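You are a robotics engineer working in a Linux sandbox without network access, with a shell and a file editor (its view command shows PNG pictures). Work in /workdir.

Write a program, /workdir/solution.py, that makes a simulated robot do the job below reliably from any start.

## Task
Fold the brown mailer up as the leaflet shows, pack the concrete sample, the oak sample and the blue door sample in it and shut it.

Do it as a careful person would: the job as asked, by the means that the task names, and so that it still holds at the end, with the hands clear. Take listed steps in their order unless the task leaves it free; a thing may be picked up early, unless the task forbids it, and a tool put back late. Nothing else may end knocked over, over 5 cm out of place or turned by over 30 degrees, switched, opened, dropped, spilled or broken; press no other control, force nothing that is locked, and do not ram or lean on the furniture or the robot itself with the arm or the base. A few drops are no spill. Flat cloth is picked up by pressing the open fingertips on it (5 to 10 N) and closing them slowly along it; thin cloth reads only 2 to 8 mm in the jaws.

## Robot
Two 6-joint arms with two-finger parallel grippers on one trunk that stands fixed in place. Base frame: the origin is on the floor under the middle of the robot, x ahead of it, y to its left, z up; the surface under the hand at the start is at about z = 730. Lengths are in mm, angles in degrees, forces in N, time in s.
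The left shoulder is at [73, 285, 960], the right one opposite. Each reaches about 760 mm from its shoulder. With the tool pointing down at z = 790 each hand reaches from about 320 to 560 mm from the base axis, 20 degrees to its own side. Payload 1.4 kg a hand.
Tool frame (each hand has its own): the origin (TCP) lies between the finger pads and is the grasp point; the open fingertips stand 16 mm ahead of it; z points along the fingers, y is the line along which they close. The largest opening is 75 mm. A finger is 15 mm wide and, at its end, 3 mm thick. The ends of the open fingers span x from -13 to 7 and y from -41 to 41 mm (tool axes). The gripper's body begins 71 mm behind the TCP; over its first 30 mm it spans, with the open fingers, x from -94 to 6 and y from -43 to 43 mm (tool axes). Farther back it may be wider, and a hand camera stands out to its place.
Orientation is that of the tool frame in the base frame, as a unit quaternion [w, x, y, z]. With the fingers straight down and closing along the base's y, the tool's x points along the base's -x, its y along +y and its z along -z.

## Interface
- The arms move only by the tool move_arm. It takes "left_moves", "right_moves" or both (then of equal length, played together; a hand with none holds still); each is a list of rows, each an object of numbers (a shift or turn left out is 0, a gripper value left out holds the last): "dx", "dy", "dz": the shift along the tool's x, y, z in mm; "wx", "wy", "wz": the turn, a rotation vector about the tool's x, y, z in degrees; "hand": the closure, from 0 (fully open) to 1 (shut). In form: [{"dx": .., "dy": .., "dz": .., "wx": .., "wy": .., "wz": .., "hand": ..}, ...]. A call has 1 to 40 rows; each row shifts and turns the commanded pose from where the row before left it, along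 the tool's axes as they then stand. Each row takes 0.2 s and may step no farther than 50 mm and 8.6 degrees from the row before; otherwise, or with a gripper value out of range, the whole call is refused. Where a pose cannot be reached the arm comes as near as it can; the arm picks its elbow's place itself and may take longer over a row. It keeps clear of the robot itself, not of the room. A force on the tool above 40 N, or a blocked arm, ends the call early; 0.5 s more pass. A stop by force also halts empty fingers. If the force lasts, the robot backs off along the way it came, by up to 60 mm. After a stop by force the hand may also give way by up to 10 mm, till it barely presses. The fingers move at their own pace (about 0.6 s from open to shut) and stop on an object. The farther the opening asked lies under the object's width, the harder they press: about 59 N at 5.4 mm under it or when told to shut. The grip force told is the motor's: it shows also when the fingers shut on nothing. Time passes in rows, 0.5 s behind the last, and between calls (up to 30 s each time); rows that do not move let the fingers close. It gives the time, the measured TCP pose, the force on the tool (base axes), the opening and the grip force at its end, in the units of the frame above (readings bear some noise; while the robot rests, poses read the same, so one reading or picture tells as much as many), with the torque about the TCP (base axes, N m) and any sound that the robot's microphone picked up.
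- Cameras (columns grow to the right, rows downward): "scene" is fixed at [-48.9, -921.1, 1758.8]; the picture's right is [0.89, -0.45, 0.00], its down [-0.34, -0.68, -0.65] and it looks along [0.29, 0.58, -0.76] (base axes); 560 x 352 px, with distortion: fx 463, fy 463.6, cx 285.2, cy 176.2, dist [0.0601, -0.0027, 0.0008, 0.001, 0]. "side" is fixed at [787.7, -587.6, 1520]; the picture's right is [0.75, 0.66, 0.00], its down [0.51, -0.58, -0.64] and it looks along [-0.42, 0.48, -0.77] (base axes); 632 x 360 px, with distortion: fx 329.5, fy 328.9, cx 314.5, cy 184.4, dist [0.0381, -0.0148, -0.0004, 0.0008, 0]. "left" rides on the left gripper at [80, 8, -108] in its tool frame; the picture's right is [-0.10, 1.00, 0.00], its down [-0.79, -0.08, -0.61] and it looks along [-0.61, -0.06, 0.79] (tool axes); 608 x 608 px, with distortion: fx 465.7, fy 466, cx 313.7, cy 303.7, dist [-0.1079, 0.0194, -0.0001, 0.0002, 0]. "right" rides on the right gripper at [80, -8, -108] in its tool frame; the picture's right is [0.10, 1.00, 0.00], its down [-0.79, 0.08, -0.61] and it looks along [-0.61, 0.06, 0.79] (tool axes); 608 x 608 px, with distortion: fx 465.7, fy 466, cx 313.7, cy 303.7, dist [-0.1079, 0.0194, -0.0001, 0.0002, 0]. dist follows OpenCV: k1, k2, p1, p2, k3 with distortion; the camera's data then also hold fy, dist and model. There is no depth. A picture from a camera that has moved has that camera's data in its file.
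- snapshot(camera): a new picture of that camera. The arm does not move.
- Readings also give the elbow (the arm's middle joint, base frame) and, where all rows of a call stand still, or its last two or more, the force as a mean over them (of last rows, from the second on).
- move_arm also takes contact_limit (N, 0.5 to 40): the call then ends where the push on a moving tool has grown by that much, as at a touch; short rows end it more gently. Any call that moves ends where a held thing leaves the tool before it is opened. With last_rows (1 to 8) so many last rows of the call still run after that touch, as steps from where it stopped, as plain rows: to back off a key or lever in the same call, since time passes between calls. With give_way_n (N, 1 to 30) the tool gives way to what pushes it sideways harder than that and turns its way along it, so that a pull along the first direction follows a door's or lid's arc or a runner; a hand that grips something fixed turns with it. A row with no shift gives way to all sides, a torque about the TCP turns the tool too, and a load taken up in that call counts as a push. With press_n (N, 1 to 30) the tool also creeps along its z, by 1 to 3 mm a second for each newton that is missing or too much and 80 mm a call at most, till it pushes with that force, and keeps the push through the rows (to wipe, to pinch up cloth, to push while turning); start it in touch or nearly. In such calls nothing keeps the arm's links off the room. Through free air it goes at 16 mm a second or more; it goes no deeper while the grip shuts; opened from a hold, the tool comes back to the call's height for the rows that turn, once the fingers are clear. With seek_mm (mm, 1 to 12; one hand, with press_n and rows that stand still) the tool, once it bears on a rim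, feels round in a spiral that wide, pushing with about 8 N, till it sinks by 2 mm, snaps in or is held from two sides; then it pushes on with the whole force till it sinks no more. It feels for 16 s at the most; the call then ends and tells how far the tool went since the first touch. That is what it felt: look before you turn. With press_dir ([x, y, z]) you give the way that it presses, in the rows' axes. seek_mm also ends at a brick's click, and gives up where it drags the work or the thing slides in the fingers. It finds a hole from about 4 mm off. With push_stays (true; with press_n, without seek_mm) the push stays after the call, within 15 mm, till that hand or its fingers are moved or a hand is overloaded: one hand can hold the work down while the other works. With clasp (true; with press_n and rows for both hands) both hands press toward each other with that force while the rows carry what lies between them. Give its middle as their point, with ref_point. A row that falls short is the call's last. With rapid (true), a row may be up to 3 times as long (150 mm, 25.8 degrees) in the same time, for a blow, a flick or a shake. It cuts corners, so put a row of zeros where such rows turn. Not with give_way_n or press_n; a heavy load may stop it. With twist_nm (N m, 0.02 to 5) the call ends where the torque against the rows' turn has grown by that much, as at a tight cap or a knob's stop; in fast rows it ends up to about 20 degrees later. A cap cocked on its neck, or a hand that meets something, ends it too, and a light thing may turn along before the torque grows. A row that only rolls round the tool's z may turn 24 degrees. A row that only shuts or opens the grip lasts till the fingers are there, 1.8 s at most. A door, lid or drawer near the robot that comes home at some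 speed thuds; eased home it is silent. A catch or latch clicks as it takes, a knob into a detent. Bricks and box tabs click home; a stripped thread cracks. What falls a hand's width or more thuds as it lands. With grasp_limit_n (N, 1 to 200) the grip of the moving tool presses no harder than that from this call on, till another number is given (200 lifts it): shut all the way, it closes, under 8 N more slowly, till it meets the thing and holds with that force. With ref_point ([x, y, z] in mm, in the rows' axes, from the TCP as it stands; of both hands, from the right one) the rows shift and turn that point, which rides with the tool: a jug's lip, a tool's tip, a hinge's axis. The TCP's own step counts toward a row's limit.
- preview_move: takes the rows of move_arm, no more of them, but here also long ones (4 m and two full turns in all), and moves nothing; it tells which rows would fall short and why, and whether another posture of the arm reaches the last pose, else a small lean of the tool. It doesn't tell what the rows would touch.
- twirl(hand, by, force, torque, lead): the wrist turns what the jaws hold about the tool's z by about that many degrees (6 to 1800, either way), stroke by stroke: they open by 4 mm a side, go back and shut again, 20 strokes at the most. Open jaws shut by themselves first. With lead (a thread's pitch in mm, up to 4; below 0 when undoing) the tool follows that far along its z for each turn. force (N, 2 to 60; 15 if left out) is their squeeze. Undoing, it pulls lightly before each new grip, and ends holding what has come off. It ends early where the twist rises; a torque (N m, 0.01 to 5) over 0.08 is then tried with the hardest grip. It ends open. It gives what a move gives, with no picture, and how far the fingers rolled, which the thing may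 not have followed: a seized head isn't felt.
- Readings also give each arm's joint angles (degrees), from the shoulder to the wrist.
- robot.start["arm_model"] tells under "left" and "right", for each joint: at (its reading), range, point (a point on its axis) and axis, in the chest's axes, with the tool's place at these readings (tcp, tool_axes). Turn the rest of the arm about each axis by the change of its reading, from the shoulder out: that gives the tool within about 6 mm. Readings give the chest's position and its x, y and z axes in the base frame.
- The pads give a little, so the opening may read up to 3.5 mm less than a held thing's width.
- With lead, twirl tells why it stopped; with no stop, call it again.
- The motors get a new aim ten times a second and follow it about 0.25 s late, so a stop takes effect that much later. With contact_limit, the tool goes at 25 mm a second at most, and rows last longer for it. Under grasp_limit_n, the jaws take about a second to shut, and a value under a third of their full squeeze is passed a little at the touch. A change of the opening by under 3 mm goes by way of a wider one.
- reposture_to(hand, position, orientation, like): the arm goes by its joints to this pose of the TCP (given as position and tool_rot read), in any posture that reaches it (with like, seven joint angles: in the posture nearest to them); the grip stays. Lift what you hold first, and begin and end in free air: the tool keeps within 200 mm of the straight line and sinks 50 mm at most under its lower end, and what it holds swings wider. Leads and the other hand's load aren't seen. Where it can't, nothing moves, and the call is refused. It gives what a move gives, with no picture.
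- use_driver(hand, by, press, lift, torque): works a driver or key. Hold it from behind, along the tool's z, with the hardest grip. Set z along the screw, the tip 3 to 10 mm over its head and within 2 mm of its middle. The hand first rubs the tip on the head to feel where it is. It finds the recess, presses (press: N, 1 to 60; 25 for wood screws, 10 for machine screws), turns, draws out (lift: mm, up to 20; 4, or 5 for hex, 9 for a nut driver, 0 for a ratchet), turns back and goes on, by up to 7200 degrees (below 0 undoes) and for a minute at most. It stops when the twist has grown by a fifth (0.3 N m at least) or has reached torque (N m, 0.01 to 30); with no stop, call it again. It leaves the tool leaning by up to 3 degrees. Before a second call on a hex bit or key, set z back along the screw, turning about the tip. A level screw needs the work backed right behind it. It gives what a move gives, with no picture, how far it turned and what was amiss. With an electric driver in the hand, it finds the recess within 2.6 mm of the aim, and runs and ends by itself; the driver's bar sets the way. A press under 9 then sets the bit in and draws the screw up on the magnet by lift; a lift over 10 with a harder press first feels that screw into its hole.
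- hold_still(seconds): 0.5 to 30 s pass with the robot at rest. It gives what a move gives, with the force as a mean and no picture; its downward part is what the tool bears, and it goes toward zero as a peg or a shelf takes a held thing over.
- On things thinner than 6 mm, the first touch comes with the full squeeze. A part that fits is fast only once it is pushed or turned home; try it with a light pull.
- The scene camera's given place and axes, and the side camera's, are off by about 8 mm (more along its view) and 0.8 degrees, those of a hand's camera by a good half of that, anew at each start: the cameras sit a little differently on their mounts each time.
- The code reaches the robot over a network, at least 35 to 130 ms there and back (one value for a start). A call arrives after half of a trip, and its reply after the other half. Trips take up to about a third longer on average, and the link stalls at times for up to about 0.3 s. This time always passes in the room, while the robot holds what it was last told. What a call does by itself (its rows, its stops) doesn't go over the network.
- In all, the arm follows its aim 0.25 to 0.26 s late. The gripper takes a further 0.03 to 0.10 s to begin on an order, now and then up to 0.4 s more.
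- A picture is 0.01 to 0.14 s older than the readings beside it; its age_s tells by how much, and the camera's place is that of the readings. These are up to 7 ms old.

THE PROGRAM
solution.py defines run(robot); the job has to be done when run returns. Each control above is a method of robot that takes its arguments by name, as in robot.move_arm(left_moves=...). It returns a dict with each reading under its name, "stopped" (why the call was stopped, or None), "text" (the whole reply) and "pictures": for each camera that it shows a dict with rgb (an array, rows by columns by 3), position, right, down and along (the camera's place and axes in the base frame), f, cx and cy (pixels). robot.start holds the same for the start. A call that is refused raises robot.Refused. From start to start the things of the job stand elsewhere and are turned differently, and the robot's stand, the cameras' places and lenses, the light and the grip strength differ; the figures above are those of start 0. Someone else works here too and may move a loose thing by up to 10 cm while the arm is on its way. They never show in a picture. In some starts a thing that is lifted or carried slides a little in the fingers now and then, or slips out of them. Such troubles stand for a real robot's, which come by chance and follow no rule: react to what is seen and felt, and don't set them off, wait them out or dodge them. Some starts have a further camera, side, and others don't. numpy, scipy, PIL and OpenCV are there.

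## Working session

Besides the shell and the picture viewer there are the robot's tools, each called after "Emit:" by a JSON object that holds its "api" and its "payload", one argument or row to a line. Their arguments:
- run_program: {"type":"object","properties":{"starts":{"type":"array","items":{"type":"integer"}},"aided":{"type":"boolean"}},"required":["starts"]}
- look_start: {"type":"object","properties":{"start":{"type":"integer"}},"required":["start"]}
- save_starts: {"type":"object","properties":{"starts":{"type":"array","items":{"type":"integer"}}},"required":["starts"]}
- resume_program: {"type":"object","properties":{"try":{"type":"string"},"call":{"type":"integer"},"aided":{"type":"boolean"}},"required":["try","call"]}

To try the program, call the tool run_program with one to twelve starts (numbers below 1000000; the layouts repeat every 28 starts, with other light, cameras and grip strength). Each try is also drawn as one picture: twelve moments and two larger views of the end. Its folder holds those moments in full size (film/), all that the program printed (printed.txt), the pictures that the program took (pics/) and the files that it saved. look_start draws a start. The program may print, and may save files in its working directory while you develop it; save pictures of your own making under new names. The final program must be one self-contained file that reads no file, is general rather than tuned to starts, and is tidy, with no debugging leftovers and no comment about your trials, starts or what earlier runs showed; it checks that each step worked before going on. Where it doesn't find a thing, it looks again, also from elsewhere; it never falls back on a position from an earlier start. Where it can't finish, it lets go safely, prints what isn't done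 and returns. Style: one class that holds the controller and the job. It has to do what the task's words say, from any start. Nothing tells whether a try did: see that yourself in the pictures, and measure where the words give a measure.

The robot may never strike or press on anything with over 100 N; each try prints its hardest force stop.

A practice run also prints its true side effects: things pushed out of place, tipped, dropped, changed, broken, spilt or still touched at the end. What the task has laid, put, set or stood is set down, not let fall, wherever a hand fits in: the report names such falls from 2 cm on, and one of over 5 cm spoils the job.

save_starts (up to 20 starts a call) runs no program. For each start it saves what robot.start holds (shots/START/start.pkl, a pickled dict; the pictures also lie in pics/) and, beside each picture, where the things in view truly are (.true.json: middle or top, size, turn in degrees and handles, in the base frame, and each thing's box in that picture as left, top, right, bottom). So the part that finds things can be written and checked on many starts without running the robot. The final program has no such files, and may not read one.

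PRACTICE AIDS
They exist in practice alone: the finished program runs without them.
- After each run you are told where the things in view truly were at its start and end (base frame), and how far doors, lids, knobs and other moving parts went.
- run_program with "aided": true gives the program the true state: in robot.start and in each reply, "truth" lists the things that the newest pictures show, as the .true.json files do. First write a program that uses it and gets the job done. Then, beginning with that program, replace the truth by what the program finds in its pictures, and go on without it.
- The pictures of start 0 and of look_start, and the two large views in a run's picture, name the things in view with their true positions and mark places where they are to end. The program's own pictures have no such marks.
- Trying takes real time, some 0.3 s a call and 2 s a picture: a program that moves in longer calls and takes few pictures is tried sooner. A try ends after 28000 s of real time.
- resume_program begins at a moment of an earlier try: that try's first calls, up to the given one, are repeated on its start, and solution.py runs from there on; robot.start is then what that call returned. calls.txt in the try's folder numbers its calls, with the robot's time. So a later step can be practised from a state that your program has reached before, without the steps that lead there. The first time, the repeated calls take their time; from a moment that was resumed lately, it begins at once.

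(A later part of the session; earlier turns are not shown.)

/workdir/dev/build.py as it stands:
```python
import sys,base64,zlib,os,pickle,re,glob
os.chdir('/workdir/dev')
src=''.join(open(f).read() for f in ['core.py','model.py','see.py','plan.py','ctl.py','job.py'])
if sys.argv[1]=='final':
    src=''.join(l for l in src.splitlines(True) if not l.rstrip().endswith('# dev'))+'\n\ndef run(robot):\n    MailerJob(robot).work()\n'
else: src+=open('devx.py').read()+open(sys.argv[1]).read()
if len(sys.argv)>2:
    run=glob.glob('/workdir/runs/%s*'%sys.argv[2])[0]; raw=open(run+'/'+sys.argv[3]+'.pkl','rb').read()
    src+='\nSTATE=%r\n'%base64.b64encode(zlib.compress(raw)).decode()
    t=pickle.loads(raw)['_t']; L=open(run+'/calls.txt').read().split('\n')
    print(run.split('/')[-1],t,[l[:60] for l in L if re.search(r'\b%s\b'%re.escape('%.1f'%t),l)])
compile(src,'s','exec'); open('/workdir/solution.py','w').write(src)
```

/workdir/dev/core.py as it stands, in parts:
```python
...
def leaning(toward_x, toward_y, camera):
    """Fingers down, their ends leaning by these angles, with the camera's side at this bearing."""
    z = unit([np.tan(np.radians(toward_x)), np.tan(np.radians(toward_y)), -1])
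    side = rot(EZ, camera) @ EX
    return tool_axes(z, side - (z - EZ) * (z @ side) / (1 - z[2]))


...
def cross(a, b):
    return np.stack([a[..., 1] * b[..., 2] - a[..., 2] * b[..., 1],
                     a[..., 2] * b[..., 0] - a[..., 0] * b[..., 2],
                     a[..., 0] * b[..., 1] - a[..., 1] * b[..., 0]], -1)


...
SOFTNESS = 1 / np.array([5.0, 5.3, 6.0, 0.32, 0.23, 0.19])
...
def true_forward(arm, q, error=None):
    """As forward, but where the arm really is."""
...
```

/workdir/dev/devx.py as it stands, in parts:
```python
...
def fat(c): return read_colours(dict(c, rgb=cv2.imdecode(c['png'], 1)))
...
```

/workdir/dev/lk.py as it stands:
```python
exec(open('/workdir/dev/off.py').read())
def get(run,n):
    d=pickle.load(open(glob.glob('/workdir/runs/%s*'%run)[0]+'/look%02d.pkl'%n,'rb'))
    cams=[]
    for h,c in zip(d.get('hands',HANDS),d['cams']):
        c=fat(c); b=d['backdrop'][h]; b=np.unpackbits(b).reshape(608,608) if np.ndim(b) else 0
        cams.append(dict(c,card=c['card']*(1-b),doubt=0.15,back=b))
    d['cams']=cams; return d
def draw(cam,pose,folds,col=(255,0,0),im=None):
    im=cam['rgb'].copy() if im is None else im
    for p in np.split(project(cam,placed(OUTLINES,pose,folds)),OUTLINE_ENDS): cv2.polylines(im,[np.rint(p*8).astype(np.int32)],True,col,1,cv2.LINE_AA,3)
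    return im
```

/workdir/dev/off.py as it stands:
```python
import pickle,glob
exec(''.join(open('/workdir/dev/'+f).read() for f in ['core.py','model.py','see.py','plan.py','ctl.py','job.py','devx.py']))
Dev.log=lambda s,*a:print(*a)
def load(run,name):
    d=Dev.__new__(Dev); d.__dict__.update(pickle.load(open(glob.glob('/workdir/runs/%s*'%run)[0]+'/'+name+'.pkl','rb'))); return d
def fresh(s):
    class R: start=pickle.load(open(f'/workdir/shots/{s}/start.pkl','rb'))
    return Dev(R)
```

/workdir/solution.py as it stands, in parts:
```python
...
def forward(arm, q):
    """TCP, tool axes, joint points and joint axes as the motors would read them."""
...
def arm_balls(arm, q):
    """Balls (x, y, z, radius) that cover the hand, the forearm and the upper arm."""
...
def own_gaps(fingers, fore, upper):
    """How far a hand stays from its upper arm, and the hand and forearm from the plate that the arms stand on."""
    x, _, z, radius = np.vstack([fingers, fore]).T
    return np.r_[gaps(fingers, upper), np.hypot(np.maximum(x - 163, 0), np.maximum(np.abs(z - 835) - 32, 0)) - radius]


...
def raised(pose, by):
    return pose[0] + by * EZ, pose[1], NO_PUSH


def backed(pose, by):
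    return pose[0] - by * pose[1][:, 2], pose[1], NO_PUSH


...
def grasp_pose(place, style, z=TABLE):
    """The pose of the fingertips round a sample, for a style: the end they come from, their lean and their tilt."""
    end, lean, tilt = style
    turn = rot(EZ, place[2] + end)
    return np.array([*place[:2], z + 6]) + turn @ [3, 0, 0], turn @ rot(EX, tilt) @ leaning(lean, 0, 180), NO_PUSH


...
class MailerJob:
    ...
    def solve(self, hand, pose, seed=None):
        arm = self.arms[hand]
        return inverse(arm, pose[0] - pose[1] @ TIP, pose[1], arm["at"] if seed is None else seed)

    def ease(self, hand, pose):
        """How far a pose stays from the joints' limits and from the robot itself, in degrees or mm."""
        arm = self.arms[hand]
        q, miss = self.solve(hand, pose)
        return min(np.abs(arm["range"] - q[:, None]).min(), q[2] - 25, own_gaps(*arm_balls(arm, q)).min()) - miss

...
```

```bash
cd /workdir/runs; head -3 067_start37/printed.txt | cut -c1-200; grep -n "out of reach" 067_start37/calls.txt | head -2 | cut -c1-400; grep -n "out of reach" 067_start39/calls.txt | head -2 | cut -c1-400; grep -o "out of reach.*" 067_start3[79]/log.txt | head -1; sed -n '/^88[0-9] /p;/^8[67][0-9] /p' 067_start39/log.txt | cut -c1-150; awk '$1>930 && $1<1045' 067_start39/log.txt | cut -c1-150 | grep -v "SAMPLES\|LOOK\|watch_from"
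```

```text
While I tried to move the samples out of the blank's way: the fingers missed the concrete sample
While I tried to move the mailer: stopped in row 32 (right hand): the force on the tool passed its limit at 40 N (the readings are from after the stop); the commanded pose is now the measured one
While I tried to pack the oak sample: a pose was out of reach
067_start37/log.txt:out of reach, approached as far as the arm can: row 2 (row 2: the arm would meet the
869    transfer>close_look>fly l(-4 315 87) e(-0 2 1) F(-0 -1 1) w69  
869 close concrete [398.  232.5 114. ] 0,-8/-1 0.86
870    pack_one>transfer l(13 269 29) e(-2 -0 -1) F(-1 1 1) w69  
872    pack_one>transfer l(14 268 7) e(-1 -1 1) F(-1 -0 1) w69  
873    pack_one>transfer l(16 269 8) e(1 -0 2) F(1 -0 4) w48  
879    pack_one>transfer l(-0 -36 119) e(-3 -0 -2) F(-2 5 -2) w48  
881    transfer>set_sample_down l(0 -35 21) e(-3 1 -0) F(-2 2 -0) w48  
882    transfer>set_sample_down l(1 -34 10) e(-2 2 1) F(-1 2 5) w48  
883    transfer>set_sample_down l(3 -36 9) e(-0 0 -0) F(1 -1 -0) w52  
885    pack_one l(3 -37 116) e(-0 -1 -3) F(-1 -1 -1) w52  
885 inside con[ -7. -36.  11.]/0/0 oak[181. 230.   8.]/36/0 blu[120. 300.   8.]/-6/0
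889 STOP time: 889.2 left_position: [110.5, -108.7, 1246.5] left_tool_rot: [0.269, 0.087, 0.882, -0.377] left_contact_force: [1.0, 0.9, -2.3] left_ft_
932    transfer>set_sample_down l(3 36 21) e(-0 -0 -0) F(-1 1 1) w47  
933    transfer>set_sample_down l(2 36 8) e(-1 -0 -1) F(-1 2 3) w47  
934    transfer>set_sample_down l(3 35 9) e(-0 -1 -0) F(-0 0 -0) w52  
936    pack_one l(3 37 118) e(-0 1 -1) F(1 0 -0) w52  
936 inside con[ -7.7 -36.3  11. ]/-1/0 oak[-9.2 34.7 11. ]/1/0 blu[104.5 302.8   8. ]/-4/0
938    pack_one>spread>fly l(2 -1 112) e(1 -1 1) F(0 0 1) w8  
940    pack_one>spread l(2 0 11) e(1 0 0) F(-0 -0 1) w8  
942    pack_one>spread>glide l(1 1 10) e(0 1 -1) F(-0 2 0) w51 box(5 3 -2)  
943    pack_one>spread l(1 0 11) e(0 0 -0) F(-0 1 0) w37  
944    pack_one>spread l(1 -0 120) e(0 -0 -1) F(-0 -0 -1) w37 lid=-3 
955    transfer>close_look>fly l(81 305 84) e(1 1 -2) F(2 -1 -1) w68 box(10 7 -4) Lw=-1 
955 close blue [506.5 259.   -6. ] 2,-6/0 0.87
956    pack_one>transfer l(125 298 30) e(-0 1 0) F(-3 -0 2) w68  
958    pack_one>transfer l(125 297 7) e(-0 -0 1) F(-0 1 2) w68  
959    pack_one>transfer l(126 298 6) e(0 -0 0) F(-1 0 2) w47  
964    pack_one>transfer l(2 0 122) e(-1 0 1) F(-2 3 -0) w47 back=86 lid=-2 tuck=12 
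966    transfer>set_sample_down l(3 -2 24) e(0 -2 3) F(-2 2 8) w47  
967    transfer>set_sample_down l(5 -1 20) e(2 -1 11) F(-7 6 26) w47  
973    pack_one>transfer l(125 298 45) e(-0 0 -1) F(-2 -1 0) w47  
974    transfer>set_sample_down l(127 297 18) e(1 -1 0) F(-1 -0 1) w47  
976    transfer>set_sample_down l(126 298 6) e(0 -0 0) F(-3 1 5) w47  
977    transfer>set_sample_down l(127 297 7) e(1 -1 1) F(-1 1 0) w52  
978    pack>despite_trouble l(127 297 7) e(1 -1 1) F(3 0 -1) w52  
979    pack>despite_trouble l(126 298 105) e(1 0 -1) F(1 -1 -1) w52  
1006    pack_one>spread>fly l(1 1 113) e(0 1 2) F(1 1 1) w8  
1009    pack_one>spread l(2 -1 12) e(1 -1 1) F(1 -0 0) w8  
1010    pack_one>spread>glide l(1 -1 11) e(0 -1 -0) F(-0 0 -0) w51  
1011    pack_one>spread l(1 -1 10) e(-0 -1 -1) F(0 -1 -1) w37  
1013    pack_one>spread l(0 0 121) e(-1 0 0) F(0 0 -2) w37  
1017    transfer>close_look>fly l(48 306 87) e(-0 1 1) F(-3 1 1) w68  
1017 close blue [505.  258.   -5.2] 0,-6/1 0.84
1018    pack_one>transfer l(91 302 30) e(-1 -0 -0) F(-3 -0 1) w68  
1019    pack_one>transfer l(92 303 7) e(1 1 1) F(-1 1 1) w68  
1021    pack_one>transfer l(92 303 7) e(1 1 1) F(1 1 3) w47  
1026    pack_one>transfer l(1 -1 122) e(-2 -1 1) F(-2 3 -0) w47  
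1027    transfer>set_sample_down l(0 0 22) e(-3 0 1) F(1 -1 -0) w47  
1029    transfer>set_sample_down l(1 -0 9) e(-2 -0 0) F(-0 0 5) w47  
1030    transfer>set_sample_down l(2 0 8) e(-1 0 -1) F(-2 1 -0) w52  
1031    pack_one l(3 -1 118) e(-0 -1 -1) F(-1 -0 -1) w52  
1031 inside con[ -3.7 -61.4  11. ]/3/0 oak[-8.3 61.6 11. ]/-2/0 blu[-1.9 -1.1 11. ]/-1/0
1033    gather>fly l(-4 -1 118) e(0 -1 -1) F(-3 3 -0) w75  
1034    gather l(-5 1 31) e(-1 1 -0) F(-1 -0 0) w75  
1036    gather l(-7 0 19) e(-3 0 0) F(0 1 18) w75  
1037    gather l(-15 7 8) e(-11 7 -11) F(-1 1 -0) w56  
1040    gather l(-5 -1 125) e(-1 -1 -4) F(-1 -0 -0) w56  
1040 inside con[ -3.9 -58.4  11. ]/5/0 oak[-7.8 68.6 11. ]/0/0 blu[-2.3  3.9 11. ]/-2/0
```

```bash
cd /workdir/runs; for r in 067_start29 067_start34 067_start30; do echo == $r; grep -E "shut_lid|LOOK.*lid=(9|[4-8][0-9])" $r/log.txt | cut -c1-150 | head -17; done
```

```text
== 067_start29
1068 LOOK 29 [404.8 -42.3  -2.2] off [-2.8 -1.8  0.2] n [0.7] front=87+1 back=91+2 lid=9-2 tuck=52-0
1093    shut_lid>fly l(95 28 62) e(1 -0 0) F(-4 1 0) w0 box(-3 -1 1)  
1096    shut_lid l(67 28 21) e(-0 -0 -1) F(5 0 -2) w0  
1098    shut_lid>fly r(30 -0 262) e(-1 -0 1) F(-3 -3 -2) w50  
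1100    shut_lid r(30 -0 226) e(-0 -0 0) F(2 3 1) w50  
1102    shut_lid>steer>glide r(13 -0 205) e(3 -0 3) F(1 1 3) w56 lid=18 tuck=65 
1104    shut_lid>steer>glide r(-9 -2 166) e(-1 -2 -0) F(-0 0 5) w53 Lw=88 lid=33 tuck=92 
1106    shut_lid>steer>glide r(-22 -2 134) e(-4 -2 -2) F(-2 -0 5) w38 lid=44 tuck=112 
1107    shut_lid>steer>glide r(-20 -1 121) e(0 -1 -0) F(0 -3 2) w40 lid=48 tuck=124 
1108    shut_lid>steer>glide r(-15 0 106) e(7 0 3) F(-2 -0 5) w48 lid=52 tuck=127 
1109    shut_lid>steer>glide r(-11 2 94) e(10 2 2) F(-1 -1 5) w60 Lw=89 lid=56 tuck=128 
1111    shut_lid>steer>glide r(-15 2 87) e(6 2 2) F(1 2 7) w67 lid=64 tuck=121 
1112    shut_lid>glide r(-19 1 89) e(14 1 3) F(0 -1 7) w75 tuck=111 
1114    shut_lid r(-21 1 80) e(13 1 4) F(-2 2 19) w75 lid=75 tuck=109 
1121    shut_lid r(-33 -1 136) e(1 -1 -1) F(0 -1 -1) w75 box(-5 -2 -0) lid=71 tuck=101 
1123    shut_lid>lift_off l(73 90 53) e(-0 0 -1) F(-2 -1 0) w0  
1136 LOOK 31 [390.5 -43.   -1.5] off [-2.5 -1.1 -0.5] n [0.1] front=87+0 back=91+2 lid=71-1 tuck=101-4
== 067_start34
1114    shut_lid>fly l(94 27 63) e(-0 -1 1) F(2 0 1) w0  
1117    shut_lid l(68 28 21) e(0 -0 -1) F(4 -0 -2) w0  
1120    shut_lid>fly r(28 2 262) e(-3 2 1) F(-3 -4 -3) w51  
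1121    shut_lid r(29 1 226) e(-2 1 0) F(3 3 2) w51  
1123    shut_lid>steer>glide r(14 -1 205) e(3 -1 2) F(1 1 1) w56 lid=18 tuck=65 
1125    shut_lid>steer>glide r(-9 -2 166) e(-1 -2 -0) F(-1 0 4) w53 lid=34 tuck=92 
1127    shut_lid>steer>glide r(-22 -2 135) e(-5 -2 -1) F(-3 -1 4) w38 lid=43 tuck=112 
1129    shut_lid>steer>glide r(-19 -1 121) e(2 -1 1) F(-2 0 5) w40 lid=47 tuck=124 
1130    shut_lid>steer>glide r(-16 1 105) e(6 1 2) F(-3 -2 3) w48 lid=53 tuck=127 
1132    shut_lid>steer>glide r(-11 3 93) e(9 3 2) F(-1 -1 6) w63 lid=55 tuck=125 Lw=89 
1133    shut_lid>steer>glide r(-15 3 87) e(6 3 2) F(1 2 9) w66 lid=64 tuck=123 
1134    shut_lid>glide r(-19 2 88) e(13 2 2) F(-0 -2 7) w75 lid=66 tuck=112 
1136    shut_lid r(-21 2 81) e(13 2 5) F(-3 2 22) w75 lid=73 tuck=113 
1144    shut_lid r(-33 -1 137) e(1 -1 -0) F(-1 -1 -1) w74 box(-6 2 1) lid=62 tuck=103 
1146    shut_lid>lift_off l(74 90 54) e(1 1 -1) F(4 0 -2) w0  
1157 LOOK 32 [395.9 -40.2  -0.8] off [-4.   1.1 -0.2] n [0.] front=86+1 back=91+2 lid=62-1 tuck=103+3
1162    shut_lid>fly l(95 28 64) e(1 0 2) F(-4 1 2) w0 box(-4 1 -0)  
== 067_start30
1080    shut_lid>fly l(95 26 62) e(1 -2 0) F(-3 0 1) w0  
1083    shut_lid l(68 28 22) e(0 0 -0) F(2 -1 -3) w0  
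1086    shut_lid>fly r(30 1 261) e(-2 1 -1) F(-2 -3 -2) w50  
1087    shut_lid r(32 1 226) e(-0 1 -1) F(1 0 1) w50 tuck=52 
1089    shut_lid>steer>glide r(14 -1 204) e(4 -1 1) F(1 1 2) w56 lid=19 tuck=65 
1091    shut_lid>steer>glide r(-9 -2 169) e(-1 -2 3) F(-2 -1 4) w54 lid=33 tuck=85 
1093    shut_lid>steer>glide r(-25 -3 133) e(-7 -3 -3) F(-3 -1 5) w38 lid=46 tuck=107 
1094    shut_lid>steer>glide r(-21 -1 121) e(-0 -1 -0) F(-2 1 5) w39 lid=50 tuck=120 
1095    shut_lid>steer>glide r(-14 1 105) e(8 1 1) F(-5 -3 5) w46 lid=54 tuck=129 
1096    shut_lid>steer>glide r(-10 4 94) e(11 4 3) F(-2 -3 5) w60 lid=55 tuck=128 
1097    shut_lid>steer>glide r(-12 3 89) e(9 3 4) F(1 1 7) w66 lid=61 tuck=122 
1099    shut_lid>glide r(-19 2 88) e(14 2 2) F(-1 -0 7) w75 lid=66 tuck=109 
1100    shut_lid r(-20 3 79) e(14 3 3) F(-2 2 18) w75 lid=77 tuck=107 
1108    shut_lid r(-33 -1 135) e(1 -1 -2) F(-0 -0 -1) w75 lid=74 tuck=100 
1110    shut_lid>lift_off l(73 90 53) e(-0 1 -1) F(3 -1 -2) w0  
1121 LOOK 31 [394.4 -40.5  -0.4] off [ 1.7 -5.5  0.4] n [0.] back=91+2 front=87+1 lid=74-0 tuck=100-8
1140 LOOK 32 [393.9 -40.7  -0.4] off [ 2.2 -5.3  0.4] n [0.] back=91+2 front=87+3 lid=91-2 tuck=88-1
```

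```bash
cd /workdir/dev; python build.py final; cp ../solution.py ../good_067.py; cat > c.py <<'E'
exec(open('/workdir/dev/off.py').read())
d=load('067_start37','left'); arm=d.arms['left']
q=np.array([15.5,-6.0,156.9,-1.4,88.0,-4.2])
print(own_gaps(*arm_balls(arm,q)).round()); print(forward(arm,q)[2].round(), forward(arm,q)[0].round())
for x in (323,340,360,380):
  for st in (0,180):
    p=grasp_pose([x,223,162.8],(st,28,0)); 
    if d.ease('left',p)>-20: print(x,[ (round(d.ease('left',P)),d.solve('left',P)[0].round()) for P in (p,raised(p,24),backed(p,90))])
E
python c.py; grep -h "aside" ../runs/067*/log.txt | cut -c1-120; grep -rh -o "would meet[^)]*)" ../runs/*/printed.txt 2>/dev/null | sort | uniq -c
```

```text
[221. 204. 184. 185. 143. 141. 179. 178. 126.  97. 104.  86.  49. 131. 122. 111. 131.  93.  80. 141. 127. 100. 103.  62.  33. -17. 312. 266. 220. 175. 139. 136.]
[[  60.  300.  919.]
 [  79.  295.  960.]
 [  53.  302. 1223.]
 [ 218.  256. 1038.]
 [ 287.  237.  994.]
 [ 271.  240.  944.]] [298. 231. 809.]
323 [(6, array([ 16.,  15., 156., -21.,  89.,  -3.])), (6, array([ 16.,   7., 154., -12.,  89.,  -3.])), (-2, array([ 15., -17., 157.,  10.,  88.,  -4.]))]
340 [(23, array([ 15.,  17., 152., -19.,  88.,  -4.])), (23, array([ 15.,  10., 151., -12.,  88.,  -4.])), (-1, array([ 14., -13., 154.,   8.,  88.,  -5.]))]
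360 [(28, array([ 14.,  20., 147., -17.,  88.,  -5.])), (29, array([ 14.,  14., 146., -10.,  88.,  -5.])), (11, array([ 13.,  -8., 150.,   7.,  87.,  -6.]))]
380 [(33, array([ 13.,  22., 142., -15.,  87.,  -6.])), (34, array([ 13.,  17., 141.,  -9.,  87.,  -6.])), (28, array([ 12.,  -3., 146.,   6.,  87.,  -7.]))]
82 aside oak [421.  29.   9.] 61 (0, 28, 0) [324.  210.  -18.8]
96    set_aside>transfer l(157 253 30) e(0 0 0) F(-2 2 0) w69  
97    set_aside>transfer l(156 253 6) e(-0 0 0) F(-3 3 2) w69  
99    set_aside>transfer l(156 252 6) e(-0 -1 0) F(-2 2 2) w47  
102    set_aside>transfer l(80 443 44) e(-1 0 -2) F(1 -1 -1) w47  
106    clear_one>set_aside l(83 443 36) e(1 0 -0) F(1 0 -2) w52  
110    set_aside>close_look>fly l(44 462 87) e(0 0 1) F(1 -0 1) w69  
110 aside concrete [302. 103.  27.] 13 (0, 14, 0) [492. 200. -13.]
114    set_aside>transfer l(49 342 31) e(1 0 1) F(-0 -0 1) w69  
115    set_aside>transfer l(49 341 7) e(1 -0 1) F(-0 0 1) w69  
117    set_aside>transfer l(48 341 7) e(0 -1 1) F(2 -0 5) w47  
120    set_aside>transfer l(248 412 45) e(0 -1 -1) F(-2 1 -1) w47  
124    clear_one>set_aside l(247 412 35) e(0 -0 -1) F(-1 0 -1) w52  
125    set_aside>close_look>fly l(226 419 91) e(-0 -0 -2) F(3 -2 -0) w70  
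85 aside blue [449.  148.   31.5] 63 (0, 28, 0) [348.  230.  -13.7]
103    set_aside>transfer l(-153 278 30) e(-0 -0 0) F(-3 -2 -0) w69  
104    set_aside>transfer l(-153 279 7) e(0 0 1) F(0 0 1) w69  
106    set_aside>transfer l(-152 279 7) e(1 -0 1) F(0 -0 3) w47  
108    set_aside>transfer l(-281 264 44) e(0 -2 -2) F(-0 -1 0) w47  
112    clear_one>set_aside l(-282 265 36) e(-1 -1 -0) F(-0 1 0) w52  
114    set_aside>close_look>fly l(-318 244 85) e(-0 -1 -0) F(1 0 0) w69  
114 aside concrete [335.5 138.   20.2] 20 (0, 28, 0) [540.  190.  -12.9]
117    set_aside>transfer l(-227 193 31) e(-1 -0 1) F(-0 -0 2) w69  
118    set_aside>transfer l(-228 194 7) e(-2 0 1) F(-1 -1 1) w69  
120    set_aside>transfer l(-227 193 6) e(-1 -1 0) F(-0 0 4) w47  
123    set_aside>transfer l(-118 369 45) e(-3 -1 -1) F(-3 -2 -1) w47  
127    clear_one>set_aside l(-117 371 34) e(-1 -0 -2) F(1 1 -2) w52  
128    set_aside>close_look>fly l(-152 348 84) e(-1 -1 -1) F(3 2 -1) w69  
97 aside blue [530. 111.  33.] 45 (0, 28, 0) [348.  210.  -17.3]
116    set_aside>transfer l(154 250 32) e(0 -1 2) F(-4 2 1) w69  
118    set_aside>transfer l(154 249 9) e(0 -1 3) F(-1 -0 1) w69  
119    set_aside>transfer l(154 249 8) e(0 -1 2) F(0 1 1) w47  
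122    set_aside>transfer l(-28 351 47) e(-2 0 1) F(2 -1 -2) w47  
128    clear_one>set_aside l(-26 352 35) e(-0 1 -1) F(0 -1 -2) w52  
129    set_aside>close_look>fly l(-65 365 85) e(1 0 -0) F(-0 -0 1) w69  
129 aside oak [615.5 294.   93. ] 12 (0, 14, -9) [528.  190.  -13.2]
137    set_aside>transfer l(242 432 31) e(0 -1 1) F(-4 1 0) w69  
138    set_aside>transfer l(243 432 7) e(1 -0 1) F(-5 -0 1) w69  
139    set_aside>transfer l(243 431 7) e(1 -1 1) F(3 -0 2) w48  
144    set_aside>transfer l(154 327 45) e(-0 1 -1) F(-5 0 -0) w48  
148    clear_one>set_aside l(152 325 34) e(-1 -1 -2) F(-1 -0 -2) w52  
150    set_aside>close_look>fly l(136 345 94) e(-0 0 2) F(2 -0 0) w69  
83 aside oak [489.  188.5 155.2] 60 (180, 28, 0) [ 492.  200. -193.]
99    set_aside>transfer l(-174 162 31) e(0 0 1) F(-2 -3 1) w69  
101    set_aside>transfer l(-173 161 7) e(1 -1 1) F(-1 0 1) w69  
102    set_aside>transfer l(-174 161 7) e(1 -1 1) F(-0 -1 1) w47  
104    set_aside>transfer l(-187 168 44) e(0 -1 -2) F(1 0 -1) w47  
108    clear_one>set_aside l(-187 170 35) e(-0 0 -1) F(0 1 -2) w52  
110    set_aside>close_look>fly l(-215 138 87) e(-1 2 1) F(-1 -1 0) w69  
110 aside concrete [383. 168.  -9.] 35 (0, 28, 0) [348.  210.  -17.4]
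114    set_aside>transfer l(-204 60 31) e(-1 1 1) F(-2 -2 1) w69  
115    set_aside>transfer l(-203 60 7) e(-0 0 1) F(-1 -1 1) w69  
117    set_aside>transfer l(-204 60 6) e(-0 -0 0) F(1 0 1) w47  
118    set_aside>transfer l(-262 41 45) e(-2 -3 -1) F(1 2 -2) w47  
123    clear_one>set_aside l(-259 42 35) e(0 -2 -1) F(-0 1 -2) w52  
126    set_aside>close_look>fly l(-290 14 86) e(-1 1 1) F(-0 -0 2) w69  
80 aside oak [633.5  55.5 106.5] 25 (180, 42, 9) [ 516.   200.  -192.4]
101    set_aside>transfer l(227 212 32) e(1 -0 2) F(-5 3 0) w69  
102    set_aside>transfer l(226 212 9) e(-0 -0 3) F(-4 3 4) w69  
104    set_aside>transfer l(226 211 9) e(-0 -1 3) F(-3 1 1) w48  
107    set_aside>transfer l(128 377 44) e(-2 -0 -2) F(2 -1 -2) w48  
111    clear_one>set_aside l(130 376 35) e(-1 -1 -1) F(1 -0 -2) w52  
112    set_aside>close_look>fly l(71 387 71) e(1 0 -1) F(3 0 -1) w69  
83 aside blue [442.   95.5   7.5] 68 (0, 28, 0) [348.  210.  -17.3]
100    set_aside>transfer l(-171 227 31) e(0 -0 1) F(-4 0 2) w69  
101    set_aside>transfer l(-172 228 8) e(-0 0 2) F(1 0 1) w69  
103    set_aside>transfer l(-172 228 6) e(-0 0 0) F(-0 -0 2) w47  
105    set_aside>transfer l(-311 274 43) e(0 1 -3) F(2 0 -2) w47  
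110    clear_one>set_aside l(-312 271 34) e(-1 -2 -2) F(1 0 -2) w52  
112    set_aside>close_look>fly l(-351 263 85) e(2 0 -1) F(1 -1 2) w69  
112 aside concrete [350.5   4.  166.5] 31 (180, 28, 0) [ 444.   210.  -193.2]
116    set_aside>transfer l(-198 103 31) e(-1 1 2) F(-2 -0 0) w69  
117    set_aside>transfer l(-197 103 8) e(-0 1 2) F(-1 0 1) w69  
119    set_aside>transfer l(-197 102 8) e(-0 -0 2) F(-2 0 1) w47  
122    set_aside>transfer l(-233 324 44) e(-3 -0 -2) F(-0 -0 -1) w47  
126    clear_one>set_aside l(-230 324 36) e(-0 0 0) F(1 0 -2) w52  
127    set_aside>close_look>fly l(-267 311 85) e(3 1 -1) F(3 1 -2) w69  
80 aside oak [324.   12.   76.5] 58 (180, 28, 0) [ 324.   220.  -196.8]
97    set_aside>transfer l(-302 171 31) e(-1 -1 1) F(-1 0 2) w69  
98    set_aside>transfer l(-301 172 7) e(-0 -0 1) F(-2 -1 1) w69  
100    set_aside>transfer l(-300 172 7) e(1 0 1) F(-0 -0 0) w47  
104    set_aside>transfer l(-430 340 46) e(-1 -1 -0) F(1 0 -1) w47  
108    clear_one>set_aside l(-429 342 36) e(-0 1 0) F(0 -1 -3) w52  
112    set_aside>close_look>fly l(-468 326 87) e(-0 -0 1) F(-0 -1 1) w69  
112 aside concrete [410.5 180.  157.5] 43 (180, 28, 0) [ 444.   210.  -193.2]
115    set_aside>transfer l(-334 362 31) e(-1 -1 1) F(-3 -0 1) w69  
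116    set_aside>transfer l(-334 362 7) e(-0 -0 1) F(-1 -1 1) w69  
117    set_aside>transfer l(-334 363 7) e(-0 -0 1) F(1 1 0) w0  
139 aside concrete [448.   97.5 157.5] 61 (180, 28, 0) [ 444.   210.  -193.2]
156    set_aside>transfer l(-256 322 29) e(-0 -0 -1) F(-2 -1 2) w69  
157    set_aside>transfer l(-256 321 7) e(-0 -1 1) F(-1 -0 2) w69  
159    set_aside>transfer l(-256 322 6) e(-0 -0 0) F(-1 -0 2) w47  
161    set_aside>transfer l(-333 407 44) e(-3 -1 -2) F(1 -0 -3) w47  
165    clear_one>set_aside l(-330 409 35) e(0 1 -1) F(1 1 -1) w52  
167    set_aside>close_look>fly l(-369 391 86) e(0 0 0) F(-0 -1 0) w69  
167 aside blue [621.   58.5 108. ] 21 (180, 42, 0) [ 540.   190.  -192.9]
174    set_aside>transfer l(-95 397 31) e(1 0 1) F(-5 -2 1) w69  
176    set_aside>transfer l(-96 397 7) e(0 -0 1) F(-3 -1 1) w69  
177    set_aside>transfer l(-96 396 6) e(-0 -1 -0) F(-3 -1 0) w47  
180    set_aside>transfer l(-245 450 44) e(-2 -2 -2) F(2 1 -1) w47  
184    clear_one>set_aside l(-244 452 34) e(-1 -0 -2) F(1 -0 -1) w52  
185    set_aside>close_look>fly l(-297 426 73) e(1 -0 0) F(3 0 -1) w69  
81 aside blue [705.5 117.  132. ] 16 (180, 42, 9) [ 492.   260.  -185.3]
102    set_aside>transfer l(98 342 36) e(1 3 6) F(-6 -3 2) w69  
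104    set_aside>transfer l(87 338 9) e(-9 -1 3) F(-10 2 12) w69  
105    set_aside>transfer l(96 336 9) e(-0 -3 3) F(4 0 4) w47  
108    set_aside>transfer l(-167 375 46) e(-1 0 -0) F(2 1 -1) w47  
113    clear_one>set_aside l(-168 375 35) e(-1 1 -1) F(2 1 -2) w52  
114    set_aside>close_look>fly l(-219 345 71) e(-1 2 -2) F(2 0 -2) w69  
      1 would meet the other arm; short by 16.0 mm and 3.0 degrees)
      1 would meet the other arm; short by 3.0 mm and 0.0 degrees)
      1 would meet the other arm; short by 4.0 mm and 0.0 degrees)
      1 would meet the other arm; short by 4.0 mm and 1.0 degrees)
      1 would meet the other arm; short by 6.0 mm and 4.0 degrees)
      1 would meet the other arm; short by 9.0 mm and 3.0 degrees)
      1 would meet the robot's body; short by 12.0 mm and 2.0 degrees)
      1 would meet the robot's body; short by 13.0 mm and 7.0 degrees)
      1 would meet the robot's body; short by 23.0 mm and 0.0 degrees)
      1 would meet the robot's body; short by 25.0 mm and 12.0 degrees; another posture of the arm reaches the last pose)
      1 would meet the robot's body; short by 27.0 mm and 0.0 degrees)
      1 would meet the robot's body; short by 4.0 mm and 0.0 degrees)
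      1 would meet the robot's body; short by 6.0 mm and 0.0 degrees)
      1 would meet the robot's body; short by 9.0 mm and 6.0 degrees)
```

```bash
cd /workdir/dev; cat > c.py <<'E'
exec(open('/workdir/dev/off.py').read())
d=fresh(0); arm=d.arms['right']
np.set_printoptions(precision=2)
for r in (260,320,400,480,550):
  o=[]
  for tilt in (-10,0,10,20):
    pose=(np.array([60+r,-300,735.]),leaning(tilt,0,180),0)
    q,m=d.solve('right',pose)
    if m>1: continue
    tcp,tool,points,axes=true_forward(arm,q); L=cross(axes,pose[0]-points); C=L.T@(L*np.radians(SOFTNESS+arm['error'][18:24])[:,None])/1000
    o.append('%d: Czz %.2f x %.2f y %.2f'%(tilt,C[2,2],C[0,2]/C[2,2],C[1,2]/C[2,2]))
  print(r,' | '.join(o))
E
python c.py; grep -B3 -A1 "^227 STOP" ../runs/067_start37/log.txt | cut -c1-170;  grep -E "drag l|slide \[" ../runs/067_start3[0457]/log.txt | cut -d/ -f3- | cut -c1-175 | head -24
```

```text
260 -10: Czz 0.71 x -1.37 y 0.00 | 0: Czz 0.38 x -0.80 y 0.00 | 10: Czz 0.29 x 1.53 y 0.00 | 20: Czz 0.44 x 2.66 y -0.00
320 -10: Czz 0.85 x -1.04 y 0.00 | 0: Czz 0.53 x -0.42 y 0.00 | 10: Czz 0.44 x 1.19 y 0.00 | 20: Czz 0.59 x 2.11 y -0.00
400 -10: Czz 1.09 x -0.73 y 0.00 | 0: Czz 0.77 x -0.17 y 0.00 | 10: Czz 0.69 x 0.89 y 0.00 | 20: Czz 0.85 x 1.59 y 0.00
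480 0: Czz 1.07 x -0.07 y 0.00 | 10: Czz 1.00 x 0.69 y 0.00 | 20: Czz 1.16 x 1.23 y 0.00
550 20: Czz 1.49 x 0.99 y 0.00
214    drag>press_on>fly l(-51 25 66) e(-1 1 2) F(-5 2 0) w0 box(-2 2 0)  
217    drag>press_on>fly r(212 14 64) e(-0 -1 -0) F(-2 -2 1) w0  
219    slide_blank>drag>press_on l(-43 22 1) e(-3 2 -4) F(-0 0 11) w0 r(218 19 4) e(-2 -1 -1) F(-1 -1 16) w0  
227 STOP time: 226.8 left_position: [422.4, -52.0, 755.0] left_tool_rot: [0.114, 0.387, 0.913, -0.055] left_contact_force: [2.5, -2.8, 3.4] left_ft_torque: [0.05, 0.08, -
228    slide_blank>drag l(8 132 5) e(-0 0 0) F(1 -0 0) w0 r(107 -103 6) e(1 1 0) F(2 0 4) w0 box(-47 42 -43) Lw=1 
067_start30/log.txt:134 slide [ 368.4 -158.6  -44.3] 8 8 [array([-60., 140.,   5.]), array([140., -60.,   5.])]
067_start30/log.txt:145    slide_blank>drag l(-130 169 -1) e(-1 1 -6) F(-4 -1 7) w0 r(69 -31 2) e(-3 0 -3) F(1 2 9) w0 box(-54 21 0)  
067_start30/log.txt:154 slide [ 342.8 -100.8  -44.4] 26 26 [array([0., 0., 5.]), array([260.,  40.,   5.])]
067_start30/log.txt:171    slide_blank>drag l(40 51 -0) e(-7 -0 -5) F(-3 -1 11) w0 r(188 -168 2) e(16 12 -3) F(3 3 11) w0 box(15 20 -43)  
067_start30/log.txt:180 slide [365.1 -93.1 -86.7] 7 7 [array([-80.,  20.,   5.]), array([180., 100.,   5.])]
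067_start30/log.txt:192    slide_blank>drag l(-73 79 -1) e(-1 -2 -6) F(-0 -2 9) w0 r(201 81 1) e(-1 1 -4) F(-1 -2 8) w0 box(7 21 -10)  
067_start34/log.txt:132 slide [427.6 -44.1 -63.9] 11 11 [array([-120.,  120.,    5.]), array([160.,   0.,   5.])]
067_start34/log.txt:144    slide_blank>drag l(-98 13 0) e(1 -3 -5) F(-2 -2 6) w0 r(180 -98 3) e(-1 7 -2) F(-2 1 10) w0 box(13 -94 -0)  
067_start34/log.txt:153 slide [ 352.2 -100.9  -63.9] 18 18 [array([-40.,  20.,   5.]), array([200.,  60.,   5.])]
067_start34/log.txt:168    slide_blank>drag l(-5 91 0) e(-8 -5 -5) F(2 1 13) w0 r(200 -36 2) e(2 13 -3) F(0 1 13) w0 box(-7 9 -23)  
067_start34/log.txt:178 slide [359.4 -94.7 -87.2] 7 7 [array([-120.,   40.,    5.]), array([160.,  20.,   5.])]
067_start34/log.txt:189    slide_blank>drag l(-115 108 -0) e(-7 -7 -5) F(-3 -3 12) w0 r(148 27 3) e(-3 4 -2) F(0 2 11) w0 box(-15 22 -7)  
067_start35/log.txt:118 slide [ 437.9 -191.8    7.1] 14 14 [array([ 40., 140.,   5.]), array([   0., -240.,    5.])]
067_start35/log.txt:130    slide_blank>drag l(-89 208 -3) e(-2 1 -8) F(-3 4 3) w0 r(-128 -172 0) e(-1 1 -5) F(0 -1 1) w0 box(-120 61 -3) tilt32 back=-2 
067_start35/log.txt:139 slide [ 307.2 -142.8    5.1] 38 49 [array([ 0., 80.,  5.]), array([140., -60.,   5.])]
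067_start35/log.txt:164    slide_blank>drag l(158 37 1) e(-10 10 -4) F(-3 2 19) w0 r(-4 -75 1) e(-2 2 -4) F(-1 1 -0) w0 box(49 11 -56) Ro=-1 back=0 
067_start35/log.txt:172 slide [ 356.7 -126.2  -51. ] 23 23 [array([0., 0., 5.]), array([240.,  40.,   5.])]
067_start35/log.txt:188    slide_blank>drag l(-4 65 1) e(-7 -0 -4) F(-4 -0 13) w0 r(150 -129 1) e(-1 1 -5) F(-2 -1 2) w0 box(-10 45 -40) Ro=0 
067_start35/log.txt:197 slide [385.3 -88.7 -90.6] 5 5 [array([-120.,   20.,    5.]), array([180.,  60.,   5.])]
067_start35/log.txt:207    slide_blank>drag l(-112 53 2) e(-1 -3 -3) F(3 3 11) w0 r(192 30 0) e(1 -3 -5) F(-0 0 4) w0 box(4 2 -8)  
067_start37/log.txt:191 slide [ 452.9 -315.9  -38.4] 26 26 [array([60.,  0.,  5.])]
067_start37/log.txt:210 slide [ 350.3 -156.1  -32.2] 32 32 [array([-40.,  20.,   5.]), array([220.,  20.,   5.])]
067_start37/log.txt:228    slide_blank>drag l(8 132 5) e(-0 0 0) F(1 -0 0) w0 r(107 -103 6) e(1 1 0) F(2 0 4) w0 box(-47 42 -43) Lw=1 
067_start37/log.txt:242 slide [334.2 -98.4 -75.3] 12 12 [array([-80.,  40.,   5.]), array([160.,   0.,   5.])]
```

```bash
cd /workdir/dev; cat > c.py <<'E'
exec(open('/workdir/dev/lk.py').read())
ims=[]
for n in (1,2):
    d=get('067_start35',n); ims+= [draw(c,d['tbox'],d['folds']) for c in d['cams']]
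cv2.imwrite('/tmp/a.png',cv2.resize(np.hstack(ims),None,fx=.62,fy=.62,interpolation=cv2.INTER_AREA)[...,::-1])
E
python c.py; awk '$1>117 && $1<140' ../runs/067_start35/log.txt | cut -c1-170
```

```text
118     box(-1 -1 -0)  
118 MARK cleared {'Rfe': 0, 'front': 0, 'Ro': 0, 'Rt': 0, 'Ri': 0, 'Li': 0, 'Lt': 0, 'Lfe': 0, 'Lo': 0, 'Rbe': 0, 'Lbe': 0, 'back': 0, 'Lw': 0, 'lid': 0, 'Rw': 0, 'tuck':
118 STEP move the mailer
118 slide [ 437.9 -191.8    7.1] 14 14 [array([ 40., 140.,   5.]), array([   0., -240.,    5.])]
121    drag>press_on>fly l(29 154 64) e(0 2 1) F(-3 3 1) w0  
124    drag>press_on>fly r(1 -239 65) e(1 1 -0) F(-4 1 0) w0  
126    slide_blank>drag>press_on l(38 143 2) e(-2 3 -3) F(2 -2 14) w0 r(1 -240 1) e(1 -0 -4) F(3 -1 9) w0  
130    slide_blank>drag l(-89 208 -3) e(-2 1 -8) F(-3 4 3) w0 r(-128 -172 0) e(-1 1 -5) F(0 -1 1) w0 box(-120 61 -3) tilt32 back=-2 
132    slide_blank>drag>lift_off l(-87 207 54) e(-0 -0 -1) F(-1 0 -1) w0 r(-127 -174 54) e(0 -0 -1) F(1 -1 -1) w0 box(-125 62 -2) tilt1  
135    look>park>watch_from r(-66 -138 322) e(0 -1 1) F(-1 -1 -0) w75 box(-24 8 -2) tilt1  
138    look>park>watch_from l(-24 297 328) e(0 -0 -1) F(1 -1 0) w75 tilt1  
139 LOOK 2 [ 307.2 -142.8    5.1] off [-1.5 -3.  -0.1] n [0.1] 
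139 STEP move the mailer
139 slide [ 307.2 -142.8    5.1] 38 49 [array([ 0., 80.,  5.]), array([140., -60.,   5.])]
```

View /tmp/a.png

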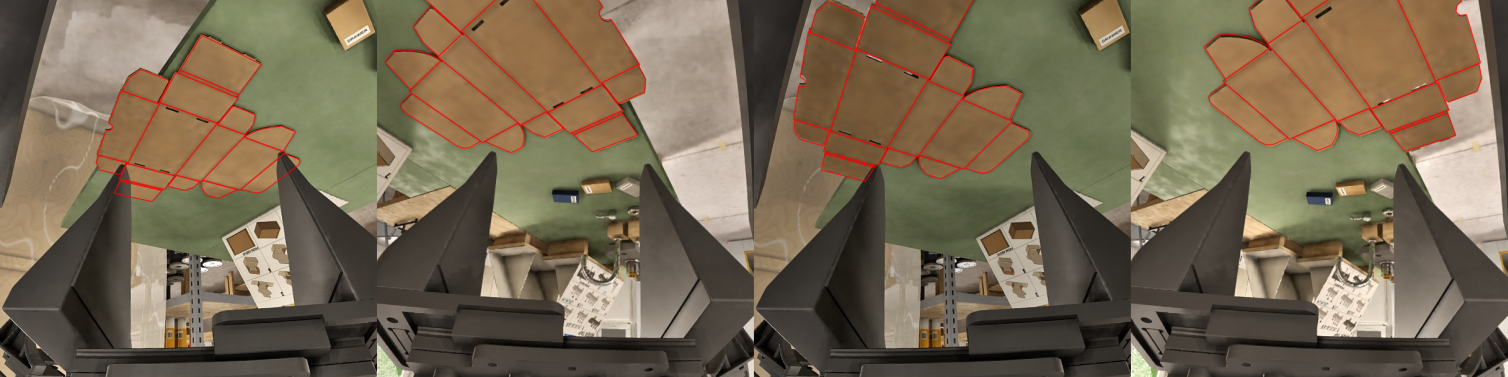

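```bash
cd /workdir/dev; cat > c.py <<'E'
exec(open('/workdir/dev/lk.py').read())
ims=[]
for r in ('067_start29','067_start31','067_start36'):
    f=sorted(glob.glob('/workdir/runs/%s/inside*.pkl'%r))[-2]; d=pickle.load(open(f,'rb')); ims.append(fat(d['cams'][0])['rgb'])
for r in ('067_start29','067_start31','067_start36'):
    n=len(glob.glob('/workdir/runs/%s/look*.pkl'%r))
    for k in range(n,0,-1):
        d=get(r,k)
        if d['tf']['left wing']<10: break
    ims.append(np.vstack([c['rgb'][0:304] for c in d['cams']]))
cv2.imwrite('/tmp/a.png',cv2.resize(np.vstack([np.hstack(ims[:3]),np.hstack(ims[3:])]),None,fx=.75,fy=.75,interpolation=cv2.INTER_AREA)[...,::-1])
E
python c.py
```

```text
(no output)
```

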